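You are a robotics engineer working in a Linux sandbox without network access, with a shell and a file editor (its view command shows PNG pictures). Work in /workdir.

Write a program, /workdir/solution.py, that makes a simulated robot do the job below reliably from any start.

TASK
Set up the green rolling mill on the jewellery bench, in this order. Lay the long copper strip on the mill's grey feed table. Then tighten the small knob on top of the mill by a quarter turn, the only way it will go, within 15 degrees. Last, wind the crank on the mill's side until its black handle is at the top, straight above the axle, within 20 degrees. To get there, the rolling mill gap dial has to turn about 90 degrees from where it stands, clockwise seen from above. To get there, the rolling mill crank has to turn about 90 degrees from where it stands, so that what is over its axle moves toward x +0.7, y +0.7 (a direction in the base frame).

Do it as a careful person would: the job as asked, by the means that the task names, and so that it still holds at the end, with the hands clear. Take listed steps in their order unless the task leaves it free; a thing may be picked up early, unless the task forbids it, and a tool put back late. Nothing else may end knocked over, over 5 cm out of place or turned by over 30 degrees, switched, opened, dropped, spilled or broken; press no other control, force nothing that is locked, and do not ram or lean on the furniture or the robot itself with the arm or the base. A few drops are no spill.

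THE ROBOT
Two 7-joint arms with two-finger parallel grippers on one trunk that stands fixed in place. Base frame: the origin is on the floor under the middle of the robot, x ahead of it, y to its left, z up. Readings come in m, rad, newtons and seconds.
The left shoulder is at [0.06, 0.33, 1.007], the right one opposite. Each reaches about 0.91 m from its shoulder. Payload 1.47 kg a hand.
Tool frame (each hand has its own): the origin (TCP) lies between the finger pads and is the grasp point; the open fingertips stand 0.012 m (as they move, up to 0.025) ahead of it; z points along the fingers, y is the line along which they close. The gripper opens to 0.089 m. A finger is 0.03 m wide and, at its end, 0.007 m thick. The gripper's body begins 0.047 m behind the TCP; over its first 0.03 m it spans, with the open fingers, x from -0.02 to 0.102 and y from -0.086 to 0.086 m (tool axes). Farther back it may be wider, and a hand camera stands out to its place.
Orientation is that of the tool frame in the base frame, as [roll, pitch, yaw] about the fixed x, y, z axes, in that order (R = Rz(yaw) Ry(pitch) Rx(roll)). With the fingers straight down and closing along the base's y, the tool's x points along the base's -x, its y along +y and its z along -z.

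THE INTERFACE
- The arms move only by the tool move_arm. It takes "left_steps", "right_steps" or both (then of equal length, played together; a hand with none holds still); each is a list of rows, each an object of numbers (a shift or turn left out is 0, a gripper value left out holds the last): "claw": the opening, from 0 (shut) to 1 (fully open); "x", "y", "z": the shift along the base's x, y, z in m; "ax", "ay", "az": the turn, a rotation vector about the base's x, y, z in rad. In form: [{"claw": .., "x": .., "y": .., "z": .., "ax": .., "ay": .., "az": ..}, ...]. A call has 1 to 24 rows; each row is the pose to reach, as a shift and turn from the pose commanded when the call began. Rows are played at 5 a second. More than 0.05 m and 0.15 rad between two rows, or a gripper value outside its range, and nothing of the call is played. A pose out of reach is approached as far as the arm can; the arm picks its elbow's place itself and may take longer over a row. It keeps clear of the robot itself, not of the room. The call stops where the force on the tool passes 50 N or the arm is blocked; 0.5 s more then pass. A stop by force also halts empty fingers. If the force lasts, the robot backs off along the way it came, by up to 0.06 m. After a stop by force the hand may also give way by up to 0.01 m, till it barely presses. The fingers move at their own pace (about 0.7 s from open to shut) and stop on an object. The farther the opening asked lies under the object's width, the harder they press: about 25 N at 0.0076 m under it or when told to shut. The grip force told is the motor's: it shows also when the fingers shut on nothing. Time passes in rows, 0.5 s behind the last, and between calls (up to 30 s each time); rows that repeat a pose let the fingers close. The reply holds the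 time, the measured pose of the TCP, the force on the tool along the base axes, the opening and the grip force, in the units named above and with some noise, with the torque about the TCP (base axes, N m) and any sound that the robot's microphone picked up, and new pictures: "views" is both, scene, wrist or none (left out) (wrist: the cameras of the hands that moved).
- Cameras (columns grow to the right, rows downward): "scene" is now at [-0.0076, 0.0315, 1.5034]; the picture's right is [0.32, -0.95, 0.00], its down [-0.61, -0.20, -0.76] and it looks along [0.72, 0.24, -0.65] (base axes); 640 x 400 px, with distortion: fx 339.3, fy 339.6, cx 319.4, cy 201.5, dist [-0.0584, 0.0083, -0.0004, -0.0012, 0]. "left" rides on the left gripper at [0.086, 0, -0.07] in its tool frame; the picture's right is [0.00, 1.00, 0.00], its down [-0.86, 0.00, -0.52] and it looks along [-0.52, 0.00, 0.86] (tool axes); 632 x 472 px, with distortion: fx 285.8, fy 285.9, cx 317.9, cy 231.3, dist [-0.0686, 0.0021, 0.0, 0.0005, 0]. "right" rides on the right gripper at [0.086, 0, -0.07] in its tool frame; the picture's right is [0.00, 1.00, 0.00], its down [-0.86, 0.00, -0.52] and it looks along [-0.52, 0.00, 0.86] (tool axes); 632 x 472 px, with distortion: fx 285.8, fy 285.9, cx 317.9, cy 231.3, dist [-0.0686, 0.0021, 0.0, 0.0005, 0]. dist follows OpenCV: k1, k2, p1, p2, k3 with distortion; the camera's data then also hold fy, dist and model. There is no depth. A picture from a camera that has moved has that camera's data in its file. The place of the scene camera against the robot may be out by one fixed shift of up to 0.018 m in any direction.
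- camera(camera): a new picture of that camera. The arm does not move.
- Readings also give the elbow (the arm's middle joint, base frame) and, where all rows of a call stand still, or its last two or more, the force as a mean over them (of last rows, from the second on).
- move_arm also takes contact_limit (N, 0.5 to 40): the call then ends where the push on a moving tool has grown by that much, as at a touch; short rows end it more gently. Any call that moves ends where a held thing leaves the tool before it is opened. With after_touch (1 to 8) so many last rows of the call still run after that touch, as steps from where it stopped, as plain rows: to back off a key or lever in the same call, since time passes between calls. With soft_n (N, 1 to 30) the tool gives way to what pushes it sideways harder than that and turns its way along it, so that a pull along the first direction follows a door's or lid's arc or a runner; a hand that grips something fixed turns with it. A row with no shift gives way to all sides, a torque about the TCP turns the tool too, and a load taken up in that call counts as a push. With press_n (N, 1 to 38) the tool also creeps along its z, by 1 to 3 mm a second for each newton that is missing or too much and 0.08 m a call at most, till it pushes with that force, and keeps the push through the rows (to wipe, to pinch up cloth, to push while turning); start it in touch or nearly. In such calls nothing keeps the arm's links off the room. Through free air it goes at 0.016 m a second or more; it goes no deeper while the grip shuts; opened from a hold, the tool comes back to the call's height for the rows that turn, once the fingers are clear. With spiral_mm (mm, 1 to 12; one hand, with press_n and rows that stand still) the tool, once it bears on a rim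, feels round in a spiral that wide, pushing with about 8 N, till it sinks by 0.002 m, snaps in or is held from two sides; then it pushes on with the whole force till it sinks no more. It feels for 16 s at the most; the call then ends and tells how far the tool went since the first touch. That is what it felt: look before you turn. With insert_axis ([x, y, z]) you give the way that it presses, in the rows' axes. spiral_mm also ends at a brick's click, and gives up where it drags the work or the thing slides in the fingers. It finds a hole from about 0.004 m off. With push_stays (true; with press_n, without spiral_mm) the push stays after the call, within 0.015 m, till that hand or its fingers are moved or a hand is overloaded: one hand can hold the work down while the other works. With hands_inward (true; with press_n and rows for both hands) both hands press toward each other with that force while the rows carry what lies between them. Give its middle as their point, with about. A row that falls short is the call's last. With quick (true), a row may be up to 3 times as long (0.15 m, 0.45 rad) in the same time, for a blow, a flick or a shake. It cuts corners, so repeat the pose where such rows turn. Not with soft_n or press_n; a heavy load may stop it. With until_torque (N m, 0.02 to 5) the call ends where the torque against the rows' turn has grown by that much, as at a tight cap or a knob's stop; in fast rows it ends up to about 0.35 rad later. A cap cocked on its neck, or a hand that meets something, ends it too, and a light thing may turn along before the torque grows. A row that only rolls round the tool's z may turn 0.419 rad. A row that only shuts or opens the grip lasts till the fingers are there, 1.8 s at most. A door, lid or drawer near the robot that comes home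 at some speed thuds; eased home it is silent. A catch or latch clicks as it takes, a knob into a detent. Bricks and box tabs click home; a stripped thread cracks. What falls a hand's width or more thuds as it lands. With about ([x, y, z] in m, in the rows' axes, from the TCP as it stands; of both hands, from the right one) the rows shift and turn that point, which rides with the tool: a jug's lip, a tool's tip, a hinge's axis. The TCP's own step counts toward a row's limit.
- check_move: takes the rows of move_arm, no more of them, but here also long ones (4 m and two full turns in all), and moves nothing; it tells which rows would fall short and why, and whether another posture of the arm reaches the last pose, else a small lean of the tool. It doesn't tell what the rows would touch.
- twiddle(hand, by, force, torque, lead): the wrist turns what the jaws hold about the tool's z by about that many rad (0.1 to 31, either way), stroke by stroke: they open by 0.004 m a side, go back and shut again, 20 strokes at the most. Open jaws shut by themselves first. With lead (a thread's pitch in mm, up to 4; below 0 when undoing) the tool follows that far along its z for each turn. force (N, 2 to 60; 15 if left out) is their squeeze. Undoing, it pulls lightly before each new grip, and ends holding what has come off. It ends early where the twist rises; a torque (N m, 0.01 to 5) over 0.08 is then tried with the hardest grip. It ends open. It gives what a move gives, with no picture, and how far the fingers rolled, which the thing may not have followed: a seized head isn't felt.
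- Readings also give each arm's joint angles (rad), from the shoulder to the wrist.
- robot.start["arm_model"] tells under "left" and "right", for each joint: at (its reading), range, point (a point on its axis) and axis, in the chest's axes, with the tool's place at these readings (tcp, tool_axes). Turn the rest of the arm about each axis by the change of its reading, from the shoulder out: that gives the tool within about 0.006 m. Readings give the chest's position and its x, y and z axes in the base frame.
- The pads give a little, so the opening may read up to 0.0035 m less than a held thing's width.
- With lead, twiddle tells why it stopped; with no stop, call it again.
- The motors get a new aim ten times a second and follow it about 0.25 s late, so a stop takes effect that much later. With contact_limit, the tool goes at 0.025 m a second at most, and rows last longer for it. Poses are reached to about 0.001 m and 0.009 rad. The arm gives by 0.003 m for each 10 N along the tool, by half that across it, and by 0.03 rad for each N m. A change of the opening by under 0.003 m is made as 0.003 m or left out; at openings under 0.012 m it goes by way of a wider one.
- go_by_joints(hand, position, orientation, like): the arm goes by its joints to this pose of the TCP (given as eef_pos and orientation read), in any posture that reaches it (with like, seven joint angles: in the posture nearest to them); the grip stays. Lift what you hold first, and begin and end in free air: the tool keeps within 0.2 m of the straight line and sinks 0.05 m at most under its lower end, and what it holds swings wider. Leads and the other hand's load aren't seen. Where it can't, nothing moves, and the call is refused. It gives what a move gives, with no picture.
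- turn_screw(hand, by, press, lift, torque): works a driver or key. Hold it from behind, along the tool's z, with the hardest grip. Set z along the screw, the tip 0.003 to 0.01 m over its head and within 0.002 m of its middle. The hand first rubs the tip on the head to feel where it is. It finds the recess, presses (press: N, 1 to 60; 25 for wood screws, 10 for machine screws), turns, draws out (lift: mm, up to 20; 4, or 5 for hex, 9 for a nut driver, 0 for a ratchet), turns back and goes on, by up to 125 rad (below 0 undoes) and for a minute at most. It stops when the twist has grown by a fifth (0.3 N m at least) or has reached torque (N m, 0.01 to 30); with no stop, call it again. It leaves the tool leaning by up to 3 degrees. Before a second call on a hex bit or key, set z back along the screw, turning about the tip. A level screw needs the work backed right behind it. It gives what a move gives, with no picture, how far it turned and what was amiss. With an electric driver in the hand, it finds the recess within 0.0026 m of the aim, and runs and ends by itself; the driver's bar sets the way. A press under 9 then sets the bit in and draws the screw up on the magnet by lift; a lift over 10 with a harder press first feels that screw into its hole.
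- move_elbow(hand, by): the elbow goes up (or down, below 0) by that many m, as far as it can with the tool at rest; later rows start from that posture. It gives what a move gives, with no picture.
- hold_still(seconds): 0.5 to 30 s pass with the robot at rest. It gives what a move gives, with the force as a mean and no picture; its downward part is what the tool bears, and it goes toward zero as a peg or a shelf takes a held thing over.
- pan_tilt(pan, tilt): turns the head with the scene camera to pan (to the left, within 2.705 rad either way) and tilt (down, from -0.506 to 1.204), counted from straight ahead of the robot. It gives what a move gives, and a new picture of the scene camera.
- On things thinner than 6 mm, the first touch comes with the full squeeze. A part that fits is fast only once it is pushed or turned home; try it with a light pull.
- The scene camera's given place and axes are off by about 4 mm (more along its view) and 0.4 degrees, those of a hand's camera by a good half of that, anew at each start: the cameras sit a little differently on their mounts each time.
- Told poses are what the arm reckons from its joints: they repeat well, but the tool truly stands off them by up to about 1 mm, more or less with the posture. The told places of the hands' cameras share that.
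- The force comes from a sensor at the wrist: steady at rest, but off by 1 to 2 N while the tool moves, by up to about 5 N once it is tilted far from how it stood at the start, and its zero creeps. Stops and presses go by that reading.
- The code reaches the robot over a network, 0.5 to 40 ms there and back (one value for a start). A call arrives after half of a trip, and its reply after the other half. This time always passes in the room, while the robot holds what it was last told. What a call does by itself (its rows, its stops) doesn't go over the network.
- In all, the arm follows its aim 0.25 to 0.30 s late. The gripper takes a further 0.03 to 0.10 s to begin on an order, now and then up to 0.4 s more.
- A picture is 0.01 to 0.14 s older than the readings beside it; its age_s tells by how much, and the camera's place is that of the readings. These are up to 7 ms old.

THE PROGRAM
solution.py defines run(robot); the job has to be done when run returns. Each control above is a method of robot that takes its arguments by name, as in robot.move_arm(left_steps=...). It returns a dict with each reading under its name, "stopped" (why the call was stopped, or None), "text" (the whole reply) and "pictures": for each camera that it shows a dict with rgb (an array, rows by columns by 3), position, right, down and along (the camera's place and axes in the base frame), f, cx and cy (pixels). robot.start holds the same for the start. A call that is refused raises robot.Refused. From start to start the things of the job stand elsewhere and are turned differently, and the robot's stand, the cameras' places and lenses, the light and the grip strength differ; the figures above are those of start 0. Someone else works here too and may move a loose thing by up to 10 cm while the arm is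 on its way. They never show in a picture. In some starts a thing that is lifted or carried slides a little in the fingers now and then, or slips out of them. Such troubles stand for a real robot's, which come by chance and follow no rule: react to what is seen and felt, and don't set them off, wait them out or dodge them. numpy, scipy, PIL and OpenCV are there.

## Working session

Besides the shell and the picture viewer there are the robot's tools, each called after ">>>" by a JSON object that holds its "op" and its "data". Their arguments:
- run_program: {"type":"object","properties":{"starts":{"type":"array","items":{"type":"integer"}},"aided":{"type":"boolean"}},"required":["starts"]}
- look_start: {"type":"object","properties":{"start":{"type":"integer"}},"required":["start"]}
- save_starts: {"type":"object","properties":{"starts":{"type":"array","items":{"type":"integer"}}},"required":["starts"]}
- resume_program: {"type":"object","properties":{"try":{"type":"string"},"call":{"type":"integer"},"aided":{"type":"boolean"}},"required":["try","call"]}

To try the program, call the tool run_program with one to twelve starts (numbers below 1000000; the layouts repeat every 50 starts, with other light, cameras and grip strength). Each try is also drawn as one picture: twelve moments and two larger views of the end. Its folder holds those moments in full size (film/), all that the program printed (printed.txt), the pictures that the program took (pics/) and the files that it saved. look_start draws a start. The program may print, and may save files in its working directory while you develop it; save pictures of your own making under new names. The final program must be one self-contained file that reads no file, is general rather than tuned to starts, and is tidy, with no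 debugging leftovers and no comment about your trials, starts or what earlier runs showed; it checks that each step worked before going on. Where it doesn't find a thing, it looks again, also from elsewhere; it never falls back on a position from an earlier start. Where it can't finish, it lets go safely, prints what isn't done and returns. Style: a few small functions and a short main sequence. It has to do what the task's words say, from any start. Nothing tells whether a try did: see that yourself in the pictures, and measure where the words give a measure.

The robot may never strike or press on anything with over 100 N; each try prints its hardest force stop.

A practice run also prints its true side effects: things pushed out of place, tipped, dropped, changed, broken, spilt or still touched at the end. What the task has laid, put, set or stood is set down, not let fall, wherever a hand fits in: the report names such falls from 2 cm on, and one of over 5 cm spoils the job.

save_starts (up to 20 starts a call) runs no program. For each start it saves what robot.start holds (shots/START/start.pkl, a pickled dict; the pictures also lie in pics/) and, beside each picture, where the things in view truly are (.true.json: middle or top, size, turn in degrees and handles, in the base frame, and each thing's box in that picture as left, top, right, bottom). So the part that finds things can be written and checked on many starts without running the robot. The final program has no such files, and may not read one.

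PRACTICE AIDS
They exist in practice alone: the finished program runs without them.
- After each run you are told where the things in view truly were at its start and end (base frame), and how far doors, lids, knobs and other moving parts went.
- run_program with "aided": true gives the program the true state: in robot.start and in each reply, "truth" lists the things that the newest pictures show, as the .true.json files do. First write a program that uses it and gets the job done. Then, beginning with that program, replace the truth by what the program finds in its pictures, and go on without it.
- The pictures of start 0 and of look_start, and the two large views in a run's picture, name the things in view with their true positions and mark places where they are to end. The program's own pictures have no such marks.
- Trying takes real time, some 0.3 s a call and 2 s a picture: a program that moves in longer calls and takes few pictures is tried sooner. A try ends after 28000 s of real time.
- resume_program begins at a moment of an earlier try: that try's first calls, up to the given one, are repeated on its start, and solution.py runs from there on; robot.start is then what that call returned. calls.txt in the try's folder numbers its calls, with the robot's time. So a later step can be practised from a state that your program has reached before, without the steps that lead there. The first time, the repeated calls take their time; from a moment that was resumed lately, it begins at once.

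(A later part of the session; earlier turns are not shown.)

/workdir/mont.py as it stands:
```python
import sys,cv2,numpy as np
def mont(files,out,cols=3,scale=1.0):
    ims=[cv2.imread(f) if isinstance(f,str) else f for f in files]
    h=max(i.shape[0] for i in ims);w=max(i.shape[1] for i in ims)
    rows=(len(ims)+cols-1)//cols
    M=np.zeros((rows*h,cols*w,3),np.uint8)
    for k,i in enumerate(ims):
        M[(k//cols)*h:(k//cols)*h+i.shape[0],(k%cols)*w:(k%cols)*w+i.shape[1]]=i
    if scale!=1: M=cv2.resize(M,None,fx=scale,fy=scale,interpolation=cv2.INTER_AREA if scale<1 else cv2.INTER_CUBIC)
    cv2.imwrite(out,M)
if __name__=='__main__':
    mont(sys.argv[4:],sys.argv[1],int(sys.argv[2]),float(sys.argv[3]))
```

View /workdir/v/a.png

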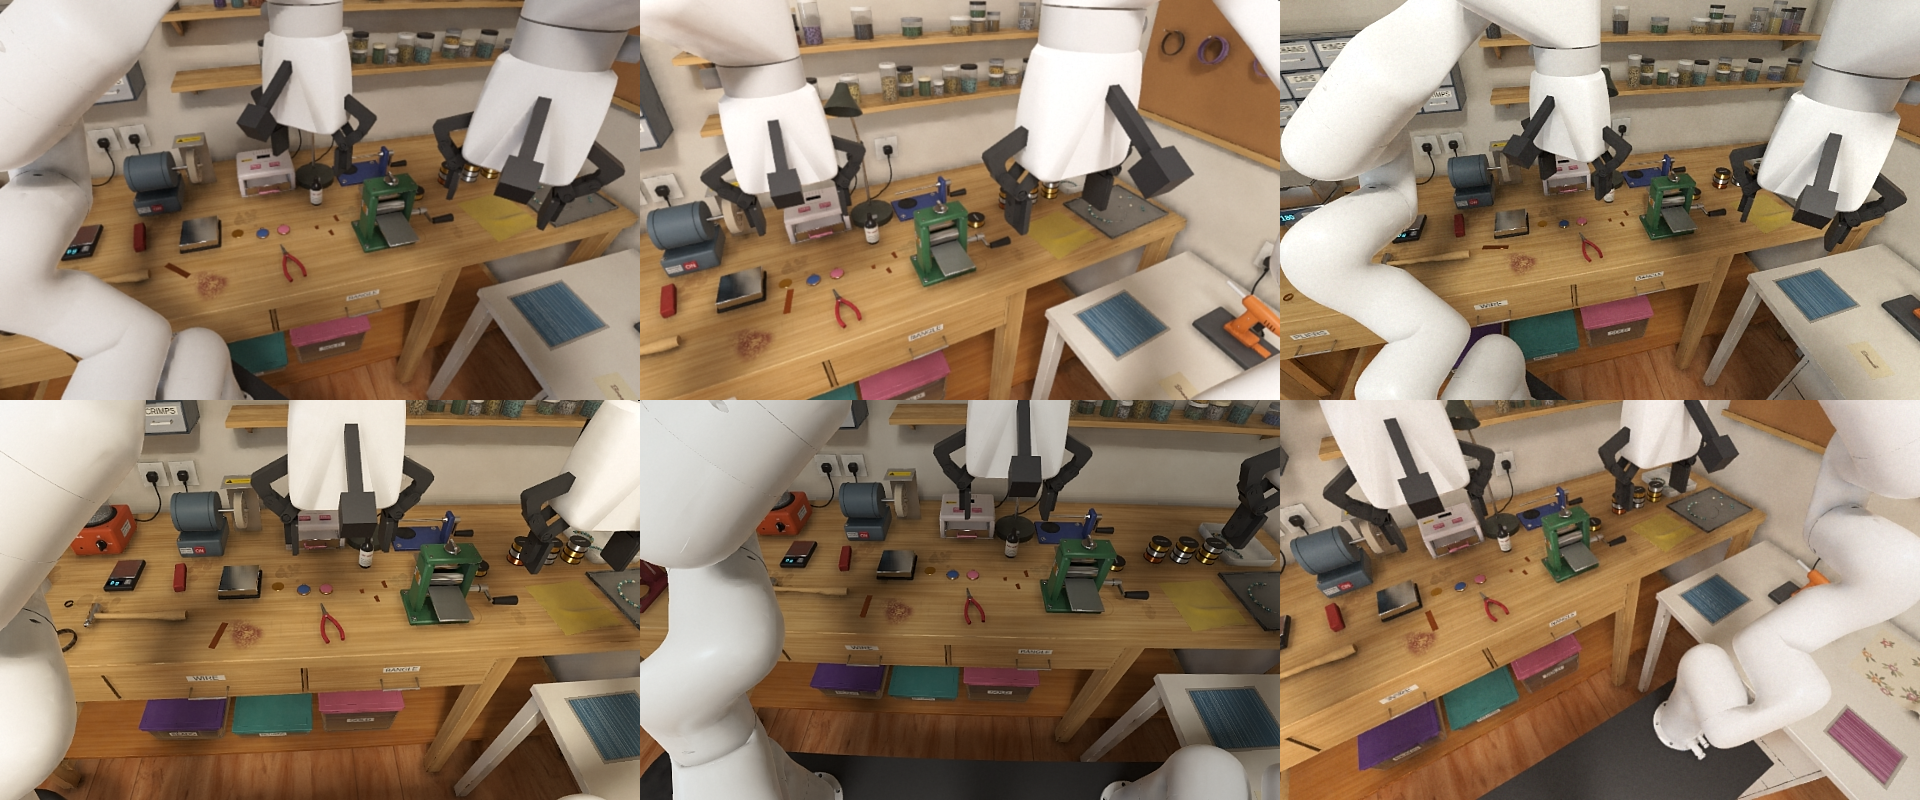

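View /workdir/v/b.png

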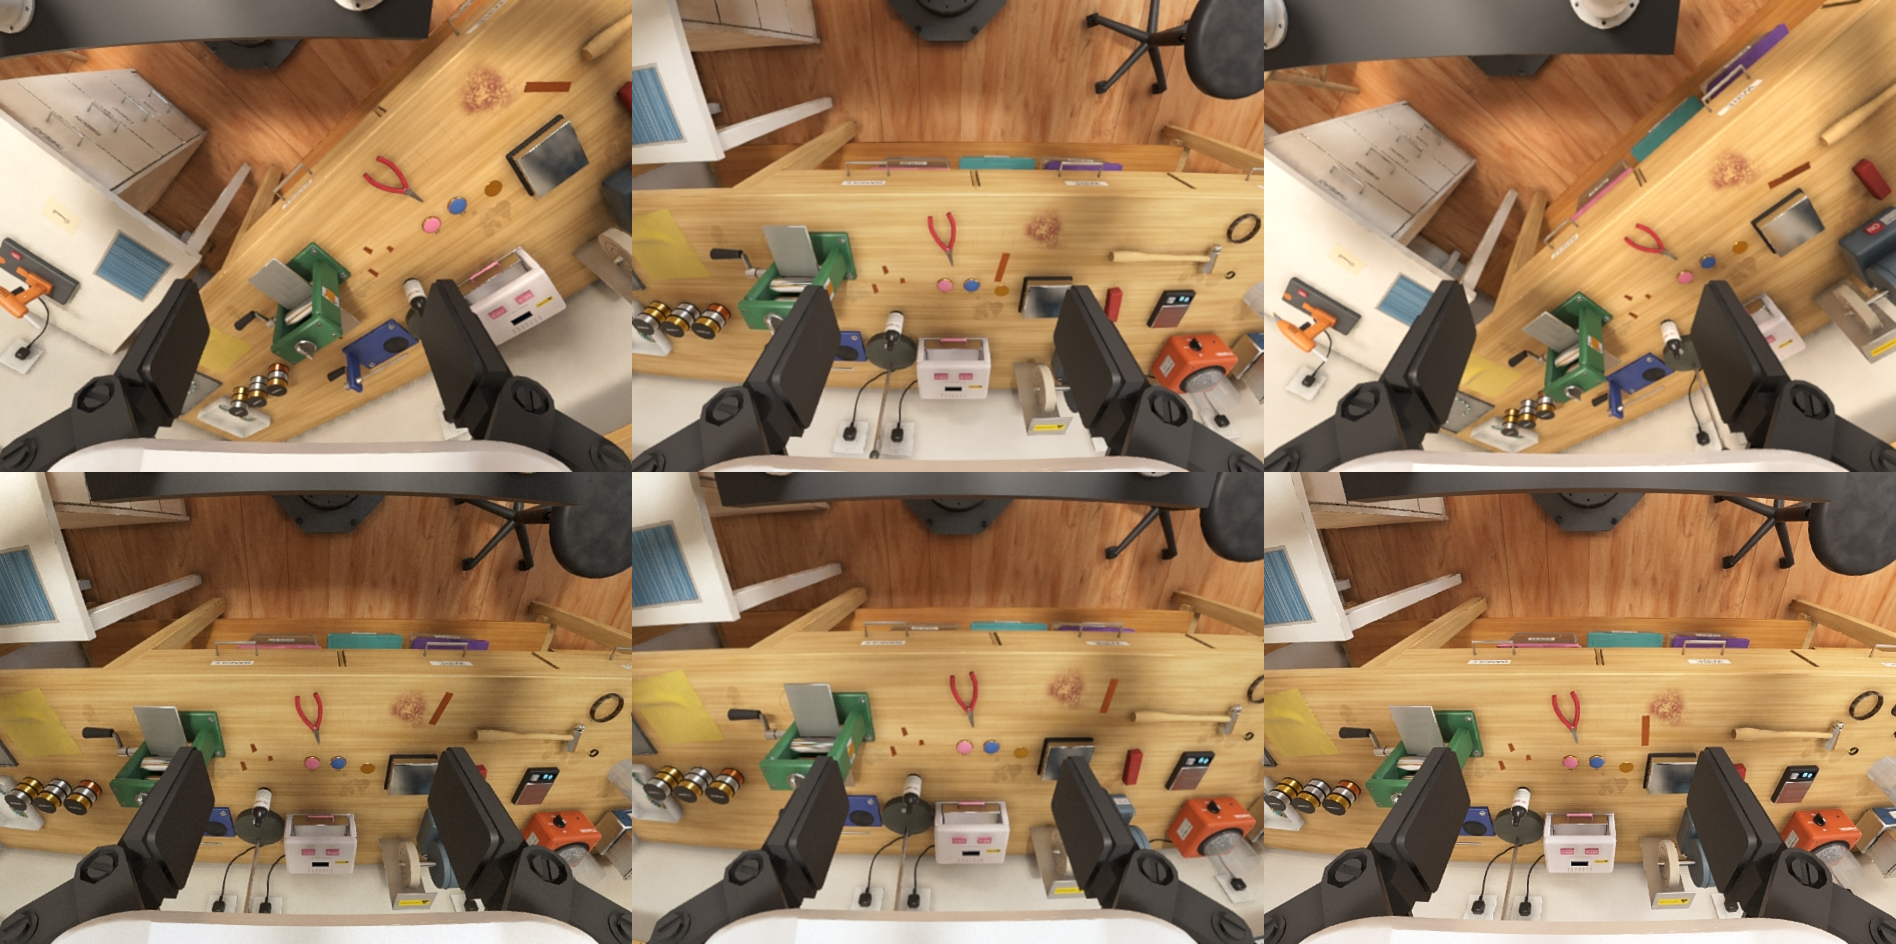

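```bash
cd /workdir; cat > lib0.py <<'E'
import numpy as np, cv2
from scipy.spatial.transform import Rotation as Rot
UP=np.array([0,0,1.])
def frame(z,y):
    z=np.array(z,float);z/=np.linalg.norm(z);y=np.array(y,float);y-=z*(y@z);y/=np.linalg.norm(y)
    return np.column_stack([np.cross(y,z),y,z])
def down(yaw):
    return Rot.from_euler('z',yaw).as_matrix()@np.diag([-1.,1,-1])
class Bot:
    def __init__(s,robot):
        s.r=robot;s.last=robot.start
    def pose(s,h):
        return np.array(s.last[h+'_eef_pos']),Rot.from_euler('xyz',s.last[h+'_orientation']).as_matrix()
    def call(s,name,**k):
        s.last=getattr(s.r,name)(**k);return s.last
    def rows(s,h,rows,**k):
        return s.call('move_arm',**{h+'_steps':rows},**k)
    def go(s,h,p=None,R=None,claw=None,step=.04,ang=.13,**k):
        p0,R0=s.pose(h)
        p=p0 if p is None else np.array(p,float);R=R0 if R is None else R
        d=p-p0;w=Rot.from_matrix(R@R0.T).as_rotvec()
        n=max(1,int(np.ceil(max(np.linalg.norm(d)/step,np.linalg.norm(w)/ang))))
        done=0
        while done<n:
            m=min(24,n-done);rows=[]
            for i in range(1,m+1):
                r=dict(zip(['x','y','z','ax','ay','az'],map(float,np.r_[d,w]*i/n)))
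                if claw is not None:r['claw']=claw
                rows.append(r)
            done+=m
            kk=dict(k)
            if done<n: kk.pop('views',None)
            r=s.rows(h,rows,**kk)
            if r['stopped']:break
        return r
    def say(s,h,tag=''):
        L=s.last
        print(tag,'t',L['time'],'pos',L[h+'_eef_pos'],'ori',L[h+'_orientation'],'F',L[h+'_wrist_force'],'T',L[h+'_wrist_torque'],'w',L[h+'_gripper_width'],L[h+'_gripper_force'],'q',L[h+'_joint angles'],'stop',L['stopped'])
def truth(robot):
    return {t['name']:t for t in robot.start['truth']}
E
cat lib0.py > solution.py; cat >> solution.py <<'E'
def run(robot):
    b=Bot(robot);T=truth(robot);print(T)
    dial=np.array(T['rolling mill gap dial']['pivot']);st=np.array(T['copper strip']['centre'])
    h='right'
    b.go(h,dial+[-.10,0,.16],down(0),views='wrist');b.say(h)
    print(b.last['text'])
    b.go(h,dial+[-.0,0,.10],down(0),views='wrist');b.say(h)
    b.go(h,dial+[-.03,-.14,.02],down(0),views='wrist');b.say(h)
    b.go(h,dial+[-.17,-.0,.03],down(0),views='wrist');b.say(h)
    b.go(h,dial+[-.17,-.0,-.02],Rot.from_euler('y',-.5).as_matrix()@down(0),views='wrist');b.say(h)
    h='left'
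    b.go(h,st+[0,0,.15],down(0),views='wrist');b.say(h)
    b.go(h,st+[0,0,.04],down(0),claw=0,views='both');b.say(h)
    b.go(h,st+[0,0,.04],down(0),claw=0,views='both');b.say(h)
E
```

```text
(no output)
```

>>> {"op": "run_program", "data": {"starts": [14], "aided": true}}

```text
start 14: the program ran to its end; ended at 13 s after 8 calls; force stops 0; side effects: none; picture: runs/003_start14/film.png
truly, at the start (base frame, m): copper strip middle [0.513, 0.292, 0.861], turned 88.0 degrees; rolling mill feed table top [0.494, -0.27, 0.945], turned -90.0 degrees; rolling mill gap dial middle [0.56, -0.27, 1.047], turned to 0.0 degrees (shut 0.0, open 210.0); rolling mill crank middle [0.529, -0.407, 0.922], turned to 90.0 degrees (shut 0.0, open 360.0)
truly, at the end (base frame, m): copper strip middle [0.513, 0.292, 0.861], turned 88.0 degrees; rolling mill feed table top [0.494, -0.27, 0.945], turned -90.0 degrees; rolling mill gap dial middle [0.56, -0.27, 1.047], turned to 0.0 degrees (shut 0.0, open 210.0); rolling mill crank middle [0.529, -0.407, 0.922], turned to 90.0 degrees (shut 0.0, open 360.0); steel bench block middle [0.67, 0.23, 0.875], turned -90.0 degrees; upper roller bearings middle [0.56, -0.27, 0.968], slid to -0.0002 (shut 0.0, open 0.001); upper mill roller middle [0.56, -0.27, 0.968], turned to 30.0 degrees (shut 0.0, open 360.0); wire drawer middle [0.608, 0.3, 0.736], slid to 0.0 (shut 0.0, open 0.332); lower mill roller middle [0.56, -0.27, 0.923], turned to -30.0 degrees (shut 0.0, open 360.0); chasing hammer middle [0.557, 0.477, 0.873], turned 88.0 degrees; rouge bar middle [0.7, 0.4, 0.872], turned 10.0 degrees; brass blank middle [0.66, 0.13, 0.861], turned 0.0 degrees; resin pendant middle [0.64, 0.06, 0.863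], turned -90.0 degrees; nylon jaw pliers middle [0.52, 0.015, 0.865], turned 12.0 degrees; buffing motor switch middle [0.797, 0.36, 0.89], slid to -0.0 (shut 0.0, open 0.002); jewellery scale tare button middle [0.678, 0.535, 0.88], slid to -0.0 (shut 0.0, open 0.002)
truly, parts that move: rolling mill gap dial turns from 0 (shut) to 210 (open) degrees: 0 at the start, 0 to 0 on the way, 0 at the end; rolling mill crank turns from 0 (shut) to 360 (open) degrees: 90 at the start, 90 to 90 on the way, 90 at the end; upper roller bearings slides from 0 (shut) to 1 (open) mm: -0.2 at the start, -0.2 to -0.2 on the way, -0.2 at the end; upper mill roller turns from 0 (shut) to 360 (open) degrees: 30 at the start, 30 to 30 on the way, 30 at the end; lower mill roller turns from 0 (shut) to 360 (open) degrees: -30 at the start, -30 to -30 on the way, -30 at the end; nylon jaw pliers jaw turns from 0 (shut) to 24 (open) degrees: 0 at the start, 0 to 0 on the way, 0 at the end; coil winder crank turns from 0 (shut) to 360 (open) degrees: -0 at the start, -0 to -0 on the way, -0 at the end; work lamp switch slides from 0 (shut) to 2 (open) mm: -0 at the start, -0 to -0 on the way, -0 at the end
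nk': {'name': 'rolling mill crank', 'centre': [0.529, -0.407, 0.922], 'handles': [[0.515, -0.426, 0.922]], 'moves': 'turns', 'axis': [0.0, 1.0, 0.0], 'pivot': [0.56, -0.37, 0.922], 'now': 90.0, 'shut_open': [0.0, 360.0]}}
 t 2.1 pos [0.4599, -0.2703, 1.2] ori [-3.14, -0.002, 3.141] F [-0.2, -0.1, -0.4] T [0.02, -0.03, 0.0] w 0.0888 0.0 q [1.244, -0.269, -0.876, 1.522, -0.211, 1.792, -2.801] stop None
time: 2.1
left_eef_pos: [0.3192, -0.0311, 1.284]
left_orientation: [-3.141, 0.0, -3.142]
left_wrist_force: [0.2, 0.0, 0.2]
left_wrist_torque: [0.0, 0.03, 0.0]
left_gripper_width: 0.0888
left_gripper_force: 0.1
left_joint angles: [0.969, 0.26, -0.033, 0.724, 0.01, 2.157, -2.197]
left_elbow: [0.133, 0.2269, 1.2769]
right_eef_pos: [0.4599, -0.2703, 1.2]
right_orientation: [-3.14, -0.002, 3.141]
right_wrist_force: [-0.2, -0.1, -0.4]
right_wrist_torque: [0.02, -0.03, 0.0]
right_gripper_width: 0.0888
right_gripper_force: 0.0
right_joint angles: [1.244, -0.269, -0.876, 1.522, -0.211, 1.792, -2.801]
right_elbow: [0.084, -0.3858, 1.2979]
right joints allow a turn about the tool's z of: [5.934, -1.047]
chest position: [-0.0, 0.0, 1.0071]
chest axes: [[1.0, 0.0001, 0.0], [-0.0001, 1.0, 0.0], [0.0, 0.0, 1.0]]
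head pan, tilt: [0.033, 0.84]
 t 3.5 pos [0.5602, -0.2697, 1.1403] ori [-3.142, 0.0, 3.141] F [-0.4, 0.5, 0.0] T [-0.07, -0.06, 0.0] w 0.0888 0.0 q [0.452, 0.14, -0.374, 1.384, 0.051, 1.628, -3.058] stop None
 t 5.6 pos [0.5304, -0.4104, 1.0599] ori [-3.142, 0.0, 3.141] F [0.3, -0.4, -0.1] T [0.04, 0.05, 0.0] w 0.0888 0.1 q [-1.637, 0.391, 1.707, 1.768, -0.389, 1.438, -3.007] stop None
 t 7.3 pos [0.3893, -0.2698, 1.07] ori [-3.14, 0.002, 3.141] F [0.1, 0.0, -0.1] T [0.01, 0.01, -0.01] w 0.0888 0.0 q [-1.934, 0.723, 2.433, 2.182, -0.447, 1.552, -2.496] stop None
 t 8.6 pos [0.3907, -0.2692, 1.0203] ori [3.138, 0.499, -3.141] F [0.2, -0.2, 0.0] T [0.01, 0.05, -0.01] w 0.0888 0.1 q [-2.164, 1.068, 2.592, 2.709, -0.853, 1.098, -2.274] stop None
 t 11.6 pos [0.5135, 0.2923, 1.0107] ori [-3.14, -0.002, -3.142] F [0.4, 0.0, 0.2] T [-0.01, 0.05, 0.0] w 0.0888 0.1 q [0.578, -0.082, -0.478, 1.997, -0.038, 1.22, -3.028] stop None
 t 12.7 pos [0.5122, 0.2913, 0.9009] ori [-3.141, 0.0, -3.14] F [0.4, 0.2, 0.4] T [-0.03, 0.04, 0.0] w 0.0 20.9 q [0.557, 0.03, -0.475, 2.211, 0.016, 0.904, -3.068] stop None
 t 13.5 pos [0.513, 0.2913, 0.901] ori [-3.141, 0.002, -3.142] F [0.2, 0.2, 0.2] T [-0.03, 0.03, -0.01] w 0.0 20.9 q [0.557, 0.033, -0.475, 2.208, 0.019, 0.902, -3.07] stop None
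```

```bash
cd /workdir; ls runs/003_start14 runs/003_start14/pics; python3 mont.py v/a.png 3 1 runs/003_start14/pics/00[1-6]_*.png;  python3 mont.py v/b.png 2 1 runs/003_start14/pics/00[7-9]_*.png
```

```text
runs/003_start14:
calls.txt
film
film.png
pics
printed.txt
solution.py

runs/003_start14/pics:
000_left.json
000_left.png
000_right.json
000_right.png
000_scene.json
000_scene.png
001_right.json
001_right.png
002_right.json
002_right.png
003_right.json
003_right.png
005_right.json
005_right.png
006_right.json
006_right.png
007_left.json
007_left.png
009_left.json
009_left.png
009_scene.json
009_scene.png
010_left.json
010_left.png
010_scene.json
010_scene.png
```

View /workdir/v/a.png

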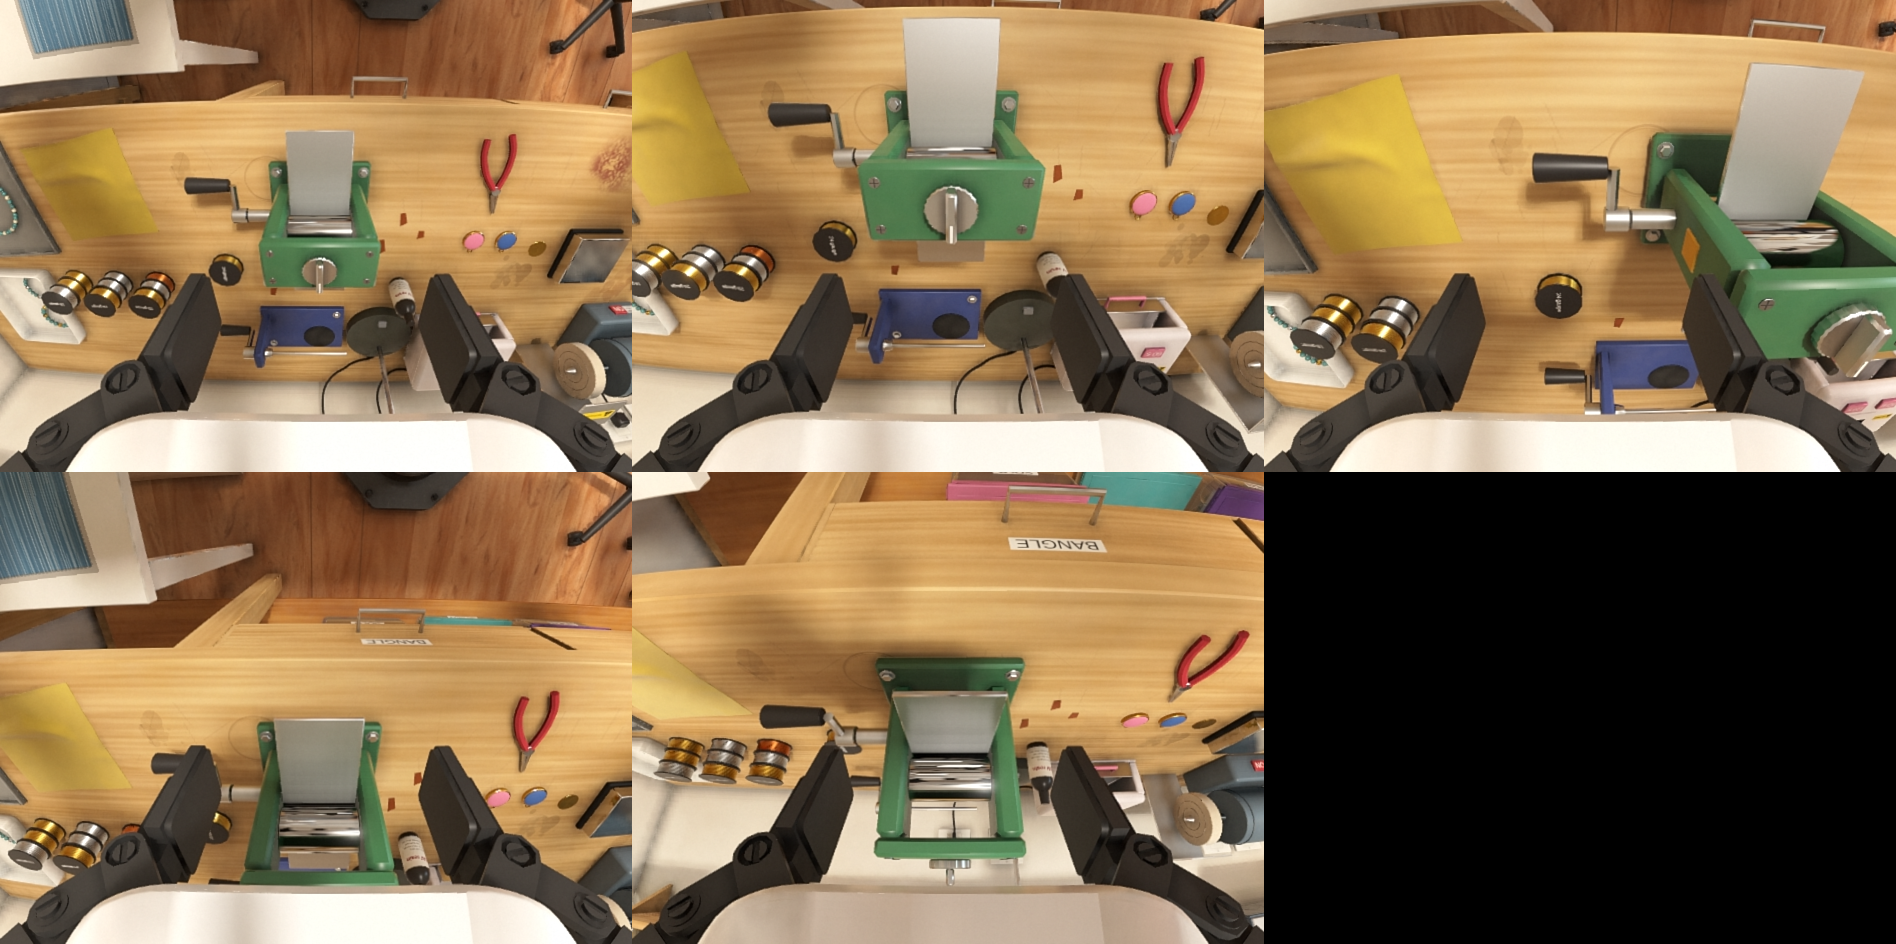

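View /workdir/runs/003_start14/film.png

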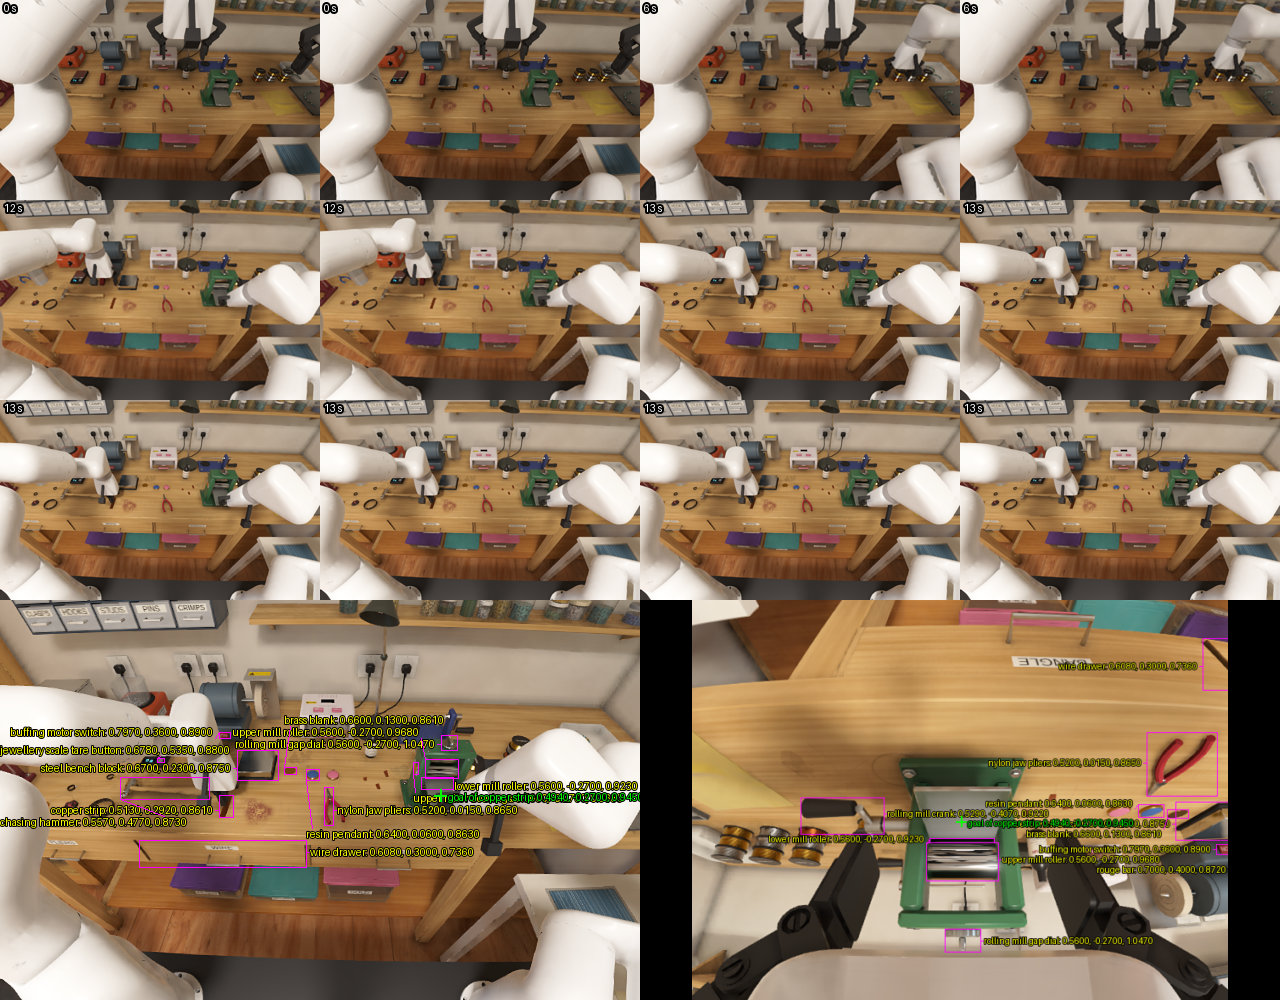

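```bash
cd /workdir; cat > vis0.py <<'E'
import numpy as np, cv2, json
def load(path):
    d=json.load(open(path.replace('.png','.json')))
    d={k:(np.array(v) if isinstance(v,list) else v) for k,v in d.items()}
    d['rgb']=cv2.imread(path)[:,:,::-1].copy()
    return d
def project(c,P):
    P=np.asarray(P,float);d=P-c['position']
    z=d@c['along'];z=np.where(z>1e-3,z,np.nan)
    x=d@c['right']/z;y=d@c['down']/z
    k1,k2,p1,p2,k3=c['dist'];r2=x*x+y*y
    r2=np.where(r2<3.2,r2,np.nan)
    g=1+k1*r2+k2*r2**2+k3*r2**3
    xd=x*g+2*p1*x*y+p2*(r2+2*x*x);yd=y*g+p1*(r2+2*y*y)+2*p2*x*y
    return np.stack([c['f']*xd+c['cx'],c['fy']*yd+c['cy']],-1)
def ray(c,px):
    K=np.array([[c['f'],0,c['cx']],[0,c['fy'],c['cy']],[0,0,1]])
    n=cv2.undistortPointsIter(np.array(px,float).reshape(-1,1,2),K,np.array(c['dist'],float),None,None,(3,50,1e-9)).reshape(-1,2)
    return n[:,:1]*c['right']+n[:,1:]*c['down']+c['along']
def onplane(c,px,z):
    r=ray(c,px);return c['position']+r*((z-c['position'][2])/r[:,2:])
def ortho(c,o,ex,ey,nx,ny,res):
    i,j=np.meshgrid(np.arange(nx)-nx/2,np.arange(ny)-ny/2)
    P=np.array(o)+res*(i[...,None]*np.array(ex)+j[...,None]*np.array(ey))
    m=np.nan_to_num(project(c,P),nan=-10).astype(np.float32)
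    return cv2.remap(c['rgb'],m[...,0],m[...,1],cv2.INTER_CUBIC)
def grid(im,res,step=.01):
    im=im.copy();ny,nx=im.shape[:2];k=step/res
    for a in range(-int(nx/2/k),int(nx/2/k)+1):
        x=int(round(nx/2+a*k));ov=im.copy();cv2.line(ov,(x,0),(x,ny),(255,0,255) if a%5 else (0,0,255),1);im=cv2.addWeighted(im,.7,ov,.3,0)
        if a%2==0:cv2.putText(im,str(int(round(a*step*1000))),(x-10,12),0,.35,(0,0,0))
    for a in range(-int(ny/2/k),int(ny/2/k)+1):
        y=int(round(ny/2+a*k));ov=im.copy();cv2.line(ov,(0,y),(nx,y),(255,0,255) if a%5 else (0,0,255),1);im=cv2.addWeighted(im,.7,ov,.3,0)
        if a%2==0:cv2.putText(im,str(int(round(a*step*1000))),(0,y+4),0,.35,(0,0,0))
    return im
E
cat > t1.py <<'E'
from vis0 import *
from mont import mont
D='runs/003_start14/pics/'
c=load(D+'002_right.png')
ims=[]
for f,z,r,st in [('002',1.033,.0003,.01),('002',.945,.0005,.01),('001',.86,.001,.02),('003',.922,.0006,.01),('005',.86,.001,.02),('002',1.062,.00015,.005)]:
    c=load(D+f+'_right.png')
    ims.append(grid(ortho(c,[.56,-.27,z],[0,1,0],[1,0,0],620,560,r),r,st)[:,:,::-1])
mont(ims,'v/a.png',3)
E
python3 t1.py; python3 mont.py v/b.png 2 1.4 runs/003_start14/pics/007_left.png runs/003_start14/pics/010_left.png
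```

```text
(no output)
```

View /workdir/v/a.png

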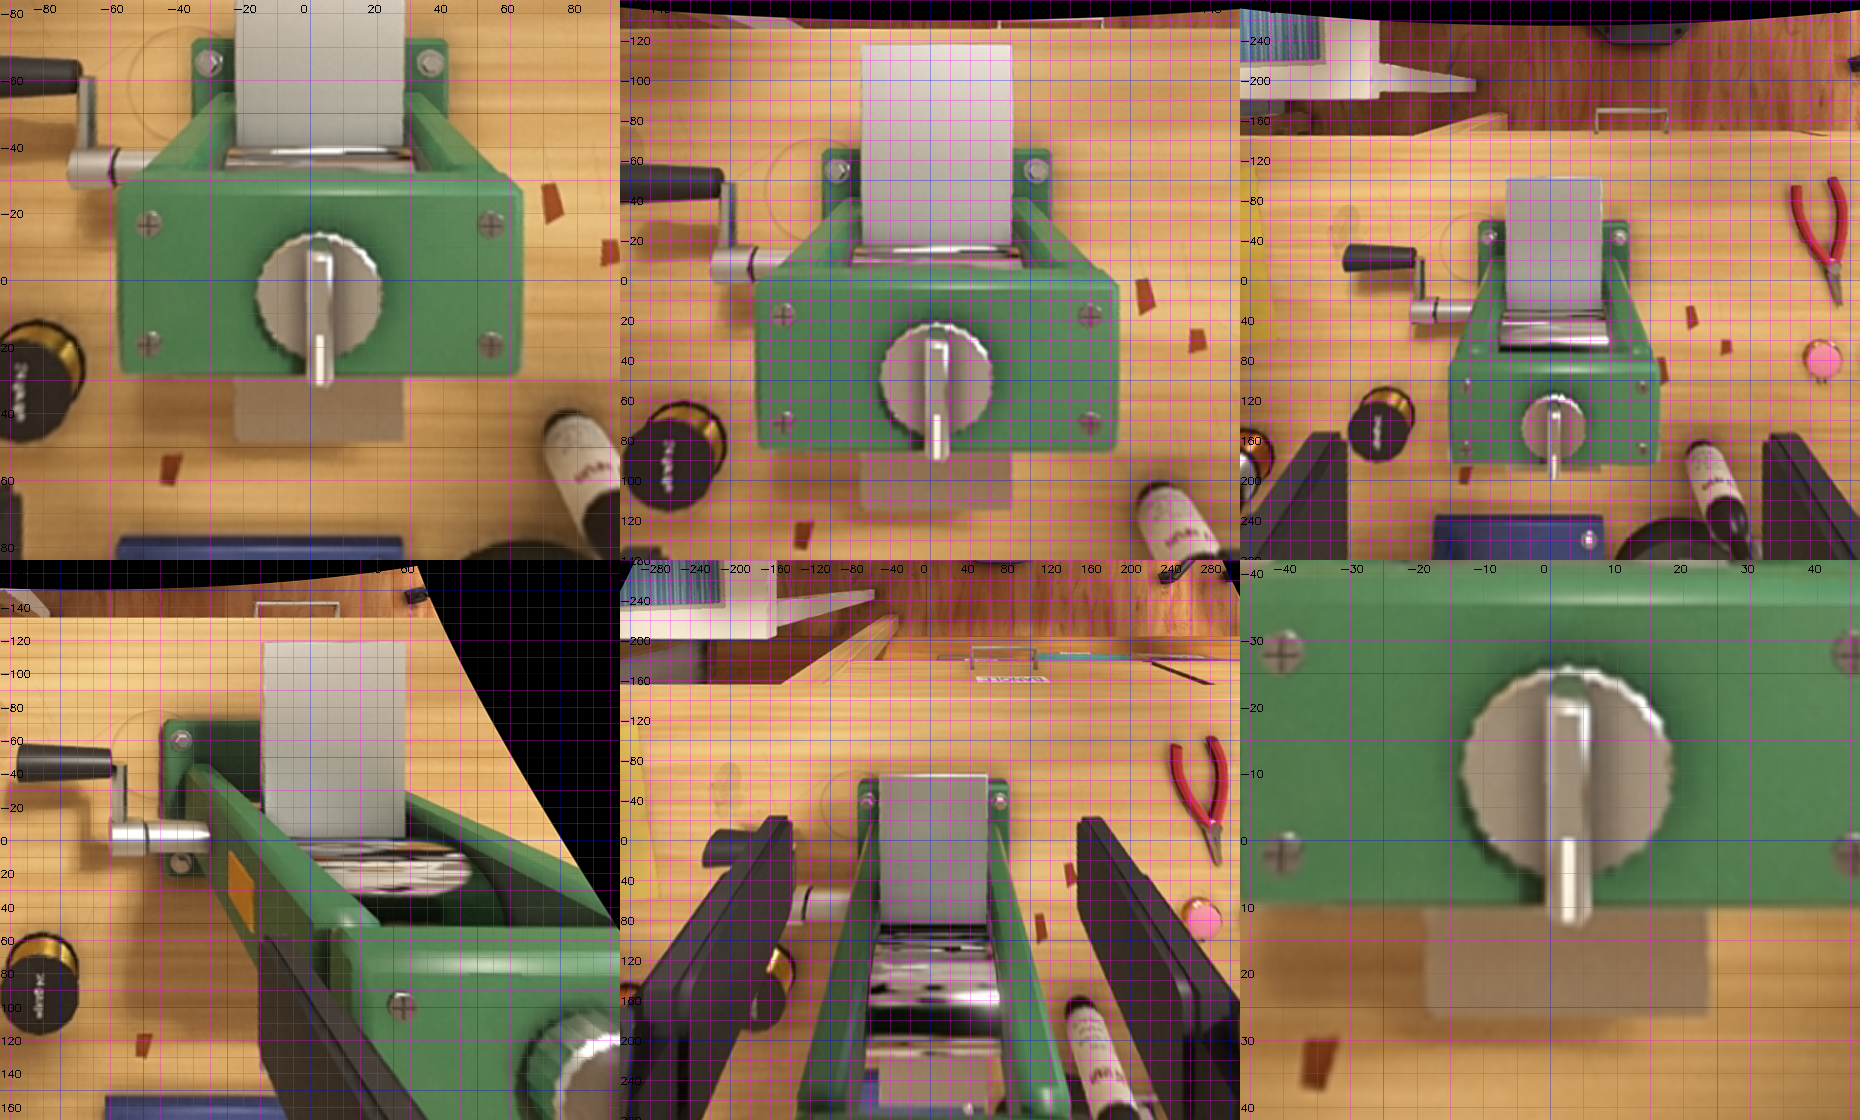

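View /workdir/v/b.png

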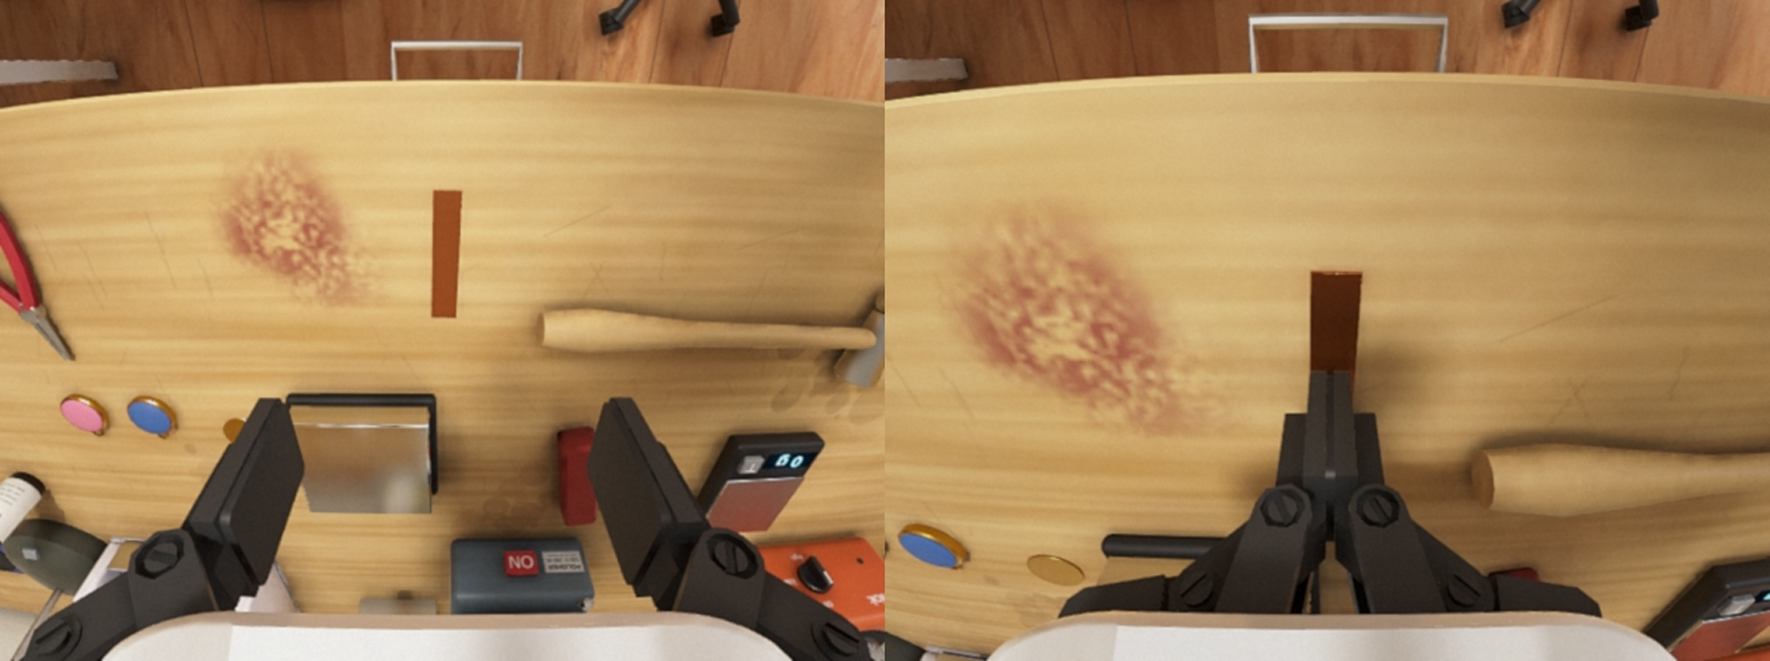

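```bash
cd /workdir; cat lib0.py > solution.py; cat >> solution.py <<'E'
def tr(b,name='copper strip'):
    for t in b.last.get('truth',[]):
        if t['name']==name: print('   TRUTH',t)
def run(robot):
    b=Bot(robot);T=truth(robot)
    dial=np.array(T['rolling mill gap dial']['pivot']);st=np.array(T['copper strip']['centre'])
    h='left'
    yaw=np.radians(T['copper strip']['yaw']-90)
    b.go(h,st+[0,0,.15],down(yaw),claw=0);b.say(h)
    b.go(h,st+[0,0,.04],down(yaw),claw=0,views='wrist');b.say(h);tr(b)
    b.go(h,st+[0,0,.01],down(yaw),contact_limit=3);b.say(h);print(b.last['text'])
    b.rows(h,[{}]*4,press_n=6);b.say(h)
    p,R=b.pose(h)
    b.go(h,p+[0,-.05,0],R,step=.01,press_n=6,views='wrist');b.say(h);tr(b)
    p,R=b.pose(h)
    b.go(h,p,down(yaw+1),ang=.1,press_n=6,views='wrist');b.say(h);tr(b)
    p,R=b.pose(h)
    b.go(h,p,down(0),ang=.1,press_n=6,views='wrist');b.say(h);tr(b)
    p,R=b.pose(h)
    b.go(h,p+[-.06,0,0],R,step=.01,press_n=6,views='wrist');b.say(h);tr(b)
    p,R=b.pose(h)
    b.go(h,p+[0,0,.05],R,views='wrist');b.say(h);tr(b)
E
```

```text
(no output)
```

>>> {"op": "run_program", "data": {"starts": [14], "aided": true}}

```text
start 14: the program ran to its end; ended at 17 s after 9 calls; force stops 0; side effects: none; picture: runs/004_start14/film.png
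truly, at the start (base frame, m): copper strip middle [0.513, 0.292, 0.861], turned 88.0 degrees; rolling mill feed table top [0.494, -0.27, 0.945], turned -90.0 degrees; rolling mill gap dial middle [0.56, -0.27, 1.047], turned to 0.0 degrees (shut 0.0, open 210.0); rolling mill crank middle [0.529, -0.407, 0.922], turned to 90.0 degrees (shut 0.0, open 360.0)
truly, at the end (base frame, m): copper strip middle [0.482, 0.202, 0.861], turned 78.0 degrees; rolling mill feed table top [0.494, -0.27, 0.945], turned -90.0 degrees; rolling mill gap dial middle [0.56, -0.27, 1.047], turned to 0.0 degrees (shut 0.0, open 210.0); rolling mill crank middle [0.529, -0.407, 0.922], turned to 90.0 degrees (shut 0.0, open 360.0); steel bench block middle [0.67, 0.23, 0.875], turned -90.0 degrees; nylon jaw pliers middle [0.52, 0.015, 0.865], turned 12.0 degrees; brass blank middle [0.66, 0.13, 0.861], turned 0.0 degrees; wire drawer middle [0.608, 0.3, 0.736], slid to 0.0 (shut 0.0, open 0.332); chasing hammer middle [0.557, 0.477, 0.873], turned 88.0 degrees; nylon jaw pliers jaw middle [0.513, -0.012, 0.865], turned to 0.0 degrees (shut 0.0, open 24.0); resin pendant middle [0.64, 0.06, 0.863], turned -90.0 degrees; rouge bar middle [0.7, 0.4, 0.872], turned 10.0 degrees; resin pendant middle [0.64, 0.0, 0.863], turned -90.0 degrees; buffing motor switch middle [0.797, 0.36, 0.89], slid to -0.0 (shut 0.0, open 0.002); jewellery scale tare button middle [0.678, 0.535, 0.88], slid to -0.0 (shut 0.0, open 0.002); copper offcut middle [0.63, -0.095, 0.861], turned 0.0 degrees
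truly, parts that move: rolling mill gap dial turns from 0 (shut) to 210 (open) degrees: 0 at the start, 0 to 0 on the way, 0 at the end; rolling mill crank turns from 0 (shut) to 360 (open) degrees: 90 at the start, 90 to 90 on the way, 90 at the end; wire drawer slides from 0 (shut) to 332 (open) mm: 0 at the start, 0 to 0 on the way, 0 at the end; buffing motor switch slides from 0 (shut) to 2 (open) mm: -0 at the start, -0 to -0 on the way, -0 at the end; jewellery scale tare button slides from 0 (shut) to 2 (open) mm: -0 at the start, -0 to -0 on the way, -0 at the end; nylon jaw pliers jaw turns from 0 (shut) to 24 (open) degrees: 0 at the start, 0 to 0 on the way, 0 at the end; buffing mop turns from 0 (shut) to 360 (open) degrees: 0 at the start, 0 to 0 on the way, 0 at the end
pos: [0.2371, -0.3118, 1.3101]
right_orientation: [-3.142, 0.0, 3.141]
right_wrist_force: [-0.4, 0.4, 0.3]
right_wrist_torque: [-0.07, -0.06, -0.01]
right_gripper_width: 0.0888
right_gripper_force: 0.1
right_joint angles: [1.096, -0.67, -0.312, 1.443, -0.265, 2.327, -2.477]
right_elbow: [0.009, -0.4651, 1.268]
left joints allow a turn about the tool's z of: [0.698, -6.109]
chest position: [-0.0, -0.0001, 1.0071]
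chest axes: [[1.0, 0.0, 0.0001], [0.0, 1.0, 0.0], [-0.0001, 0.0, 1.0]]
head pan, tilt: [0.033, 0.84]
stopped in row 1 (left hand): the force on the tool changed by as much as was asked; the commanded pose now lies on the row's line, as far along as the tool got
 t 7.4 pos [0.5134, 0.2911, 0.8843] ori [-3.14, 0.0, 3.106] F [-2.3, -0.9, 6.0] T [-0.03, 0.1, 0.02] w 0.0 20.0 q [1.97, -0.201, -1.855, 2.22, -0.248, 0.88, -2.906] stop None
 t 8.9 pos [0.5133, 0.2432, 0.8844] ori [3.14, 0.0, 3.109] F [-0.7, 3.4, 6.6] T [0.04, 0.05, -0.01] w 0.0 19.9 q [2.103, -0.251, -1.869, 2.192, -0.312, 0.899, -2.752] stop None
   TRUTH {'name': 'copper strip', 'centre': [0.482, 0.202, 0.861], 'size': [0.016, 0.08, 0.001], 'yaw': 78.0, 'tilt': 0, 'foot_top_z': [0.86, 0.861]}
 t 11.5 pos [0.5135, 0.2404, 0.8845] ori [3.142, 0.0, -2.182] F [-0.5, 0.6, 6.1] T [0.02, 0.07, -0.02] w 0.0 20.7 q [2.211, -0.194, -1.984, 2.194, -0.23, 0.881, -1.815] stop None
   TRUTH {'name': 'copper strip', 'centre': [0.482, 0.202, 0.861], 'size': [0.016, 0.08, 0.001], 'yaw': 78.0, 'tilt': 0, 'foot_top_z': [0.86, 0.861]}
 t 14.1 pos [0.513, 0.2391, 0.8844] ori [-3.137, 0.002, 3.14] F [0.3, -1.7, 4.5] T [-0.03, 0.13, 0.04] w 0.0 20.8 q [2.023, -0.367, -1.758, 2.183, -0.447, 0.934, -2.615] stop None
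   TRUTH {'name': 'copper strip', 'centre': [0.482, 0.202, 0.861], 'size': [0.016, 0.08, 0.001], 'yaw': 78.0, 'tilt': 0, 'foot_top_z': [0.86, 0.861]}
 t 15.8 pos [0.4549, 0.2409, 0.8845] ori [-3.138, 0.009, -3.141] F [3.6, 0.3, 5.3] T [0.03, 0.06, -0.02] w 0.0 20.1 q [1.546, -0.384, -1.285, 2.395, -0.473, 0.908, -2.557] stop None
   TRUTH {'name': 'copper strip', 'centre': [0.482, 0.202, 0.861], 'size': [0.016, 0.08, 0.001], 'yaw': 78.0, 'tilt': 0, 'foot_top_z': [0.86, 0.861]}
 t 16.7 pos [0.4527, 0.242, 0.9323] ori [-3.14, 0.004, -3.14] F [0.2, 0.2, -0.1] T [-0.03, 0.01, 0.0] w 0.0 20.1 q [1.449, -0.464, -1.127, 2.321, -0.476, 1.077, -2.538] stop None
   TRUTH {'name': 'copper strip', 'centre': [0.482, 0.202, 0.861], 'size': [0.016, 0.08, 0.001], 'yaw': 78.0, 'tilt': 0, 'foot_top_z': [0.86, 0.861]}
```

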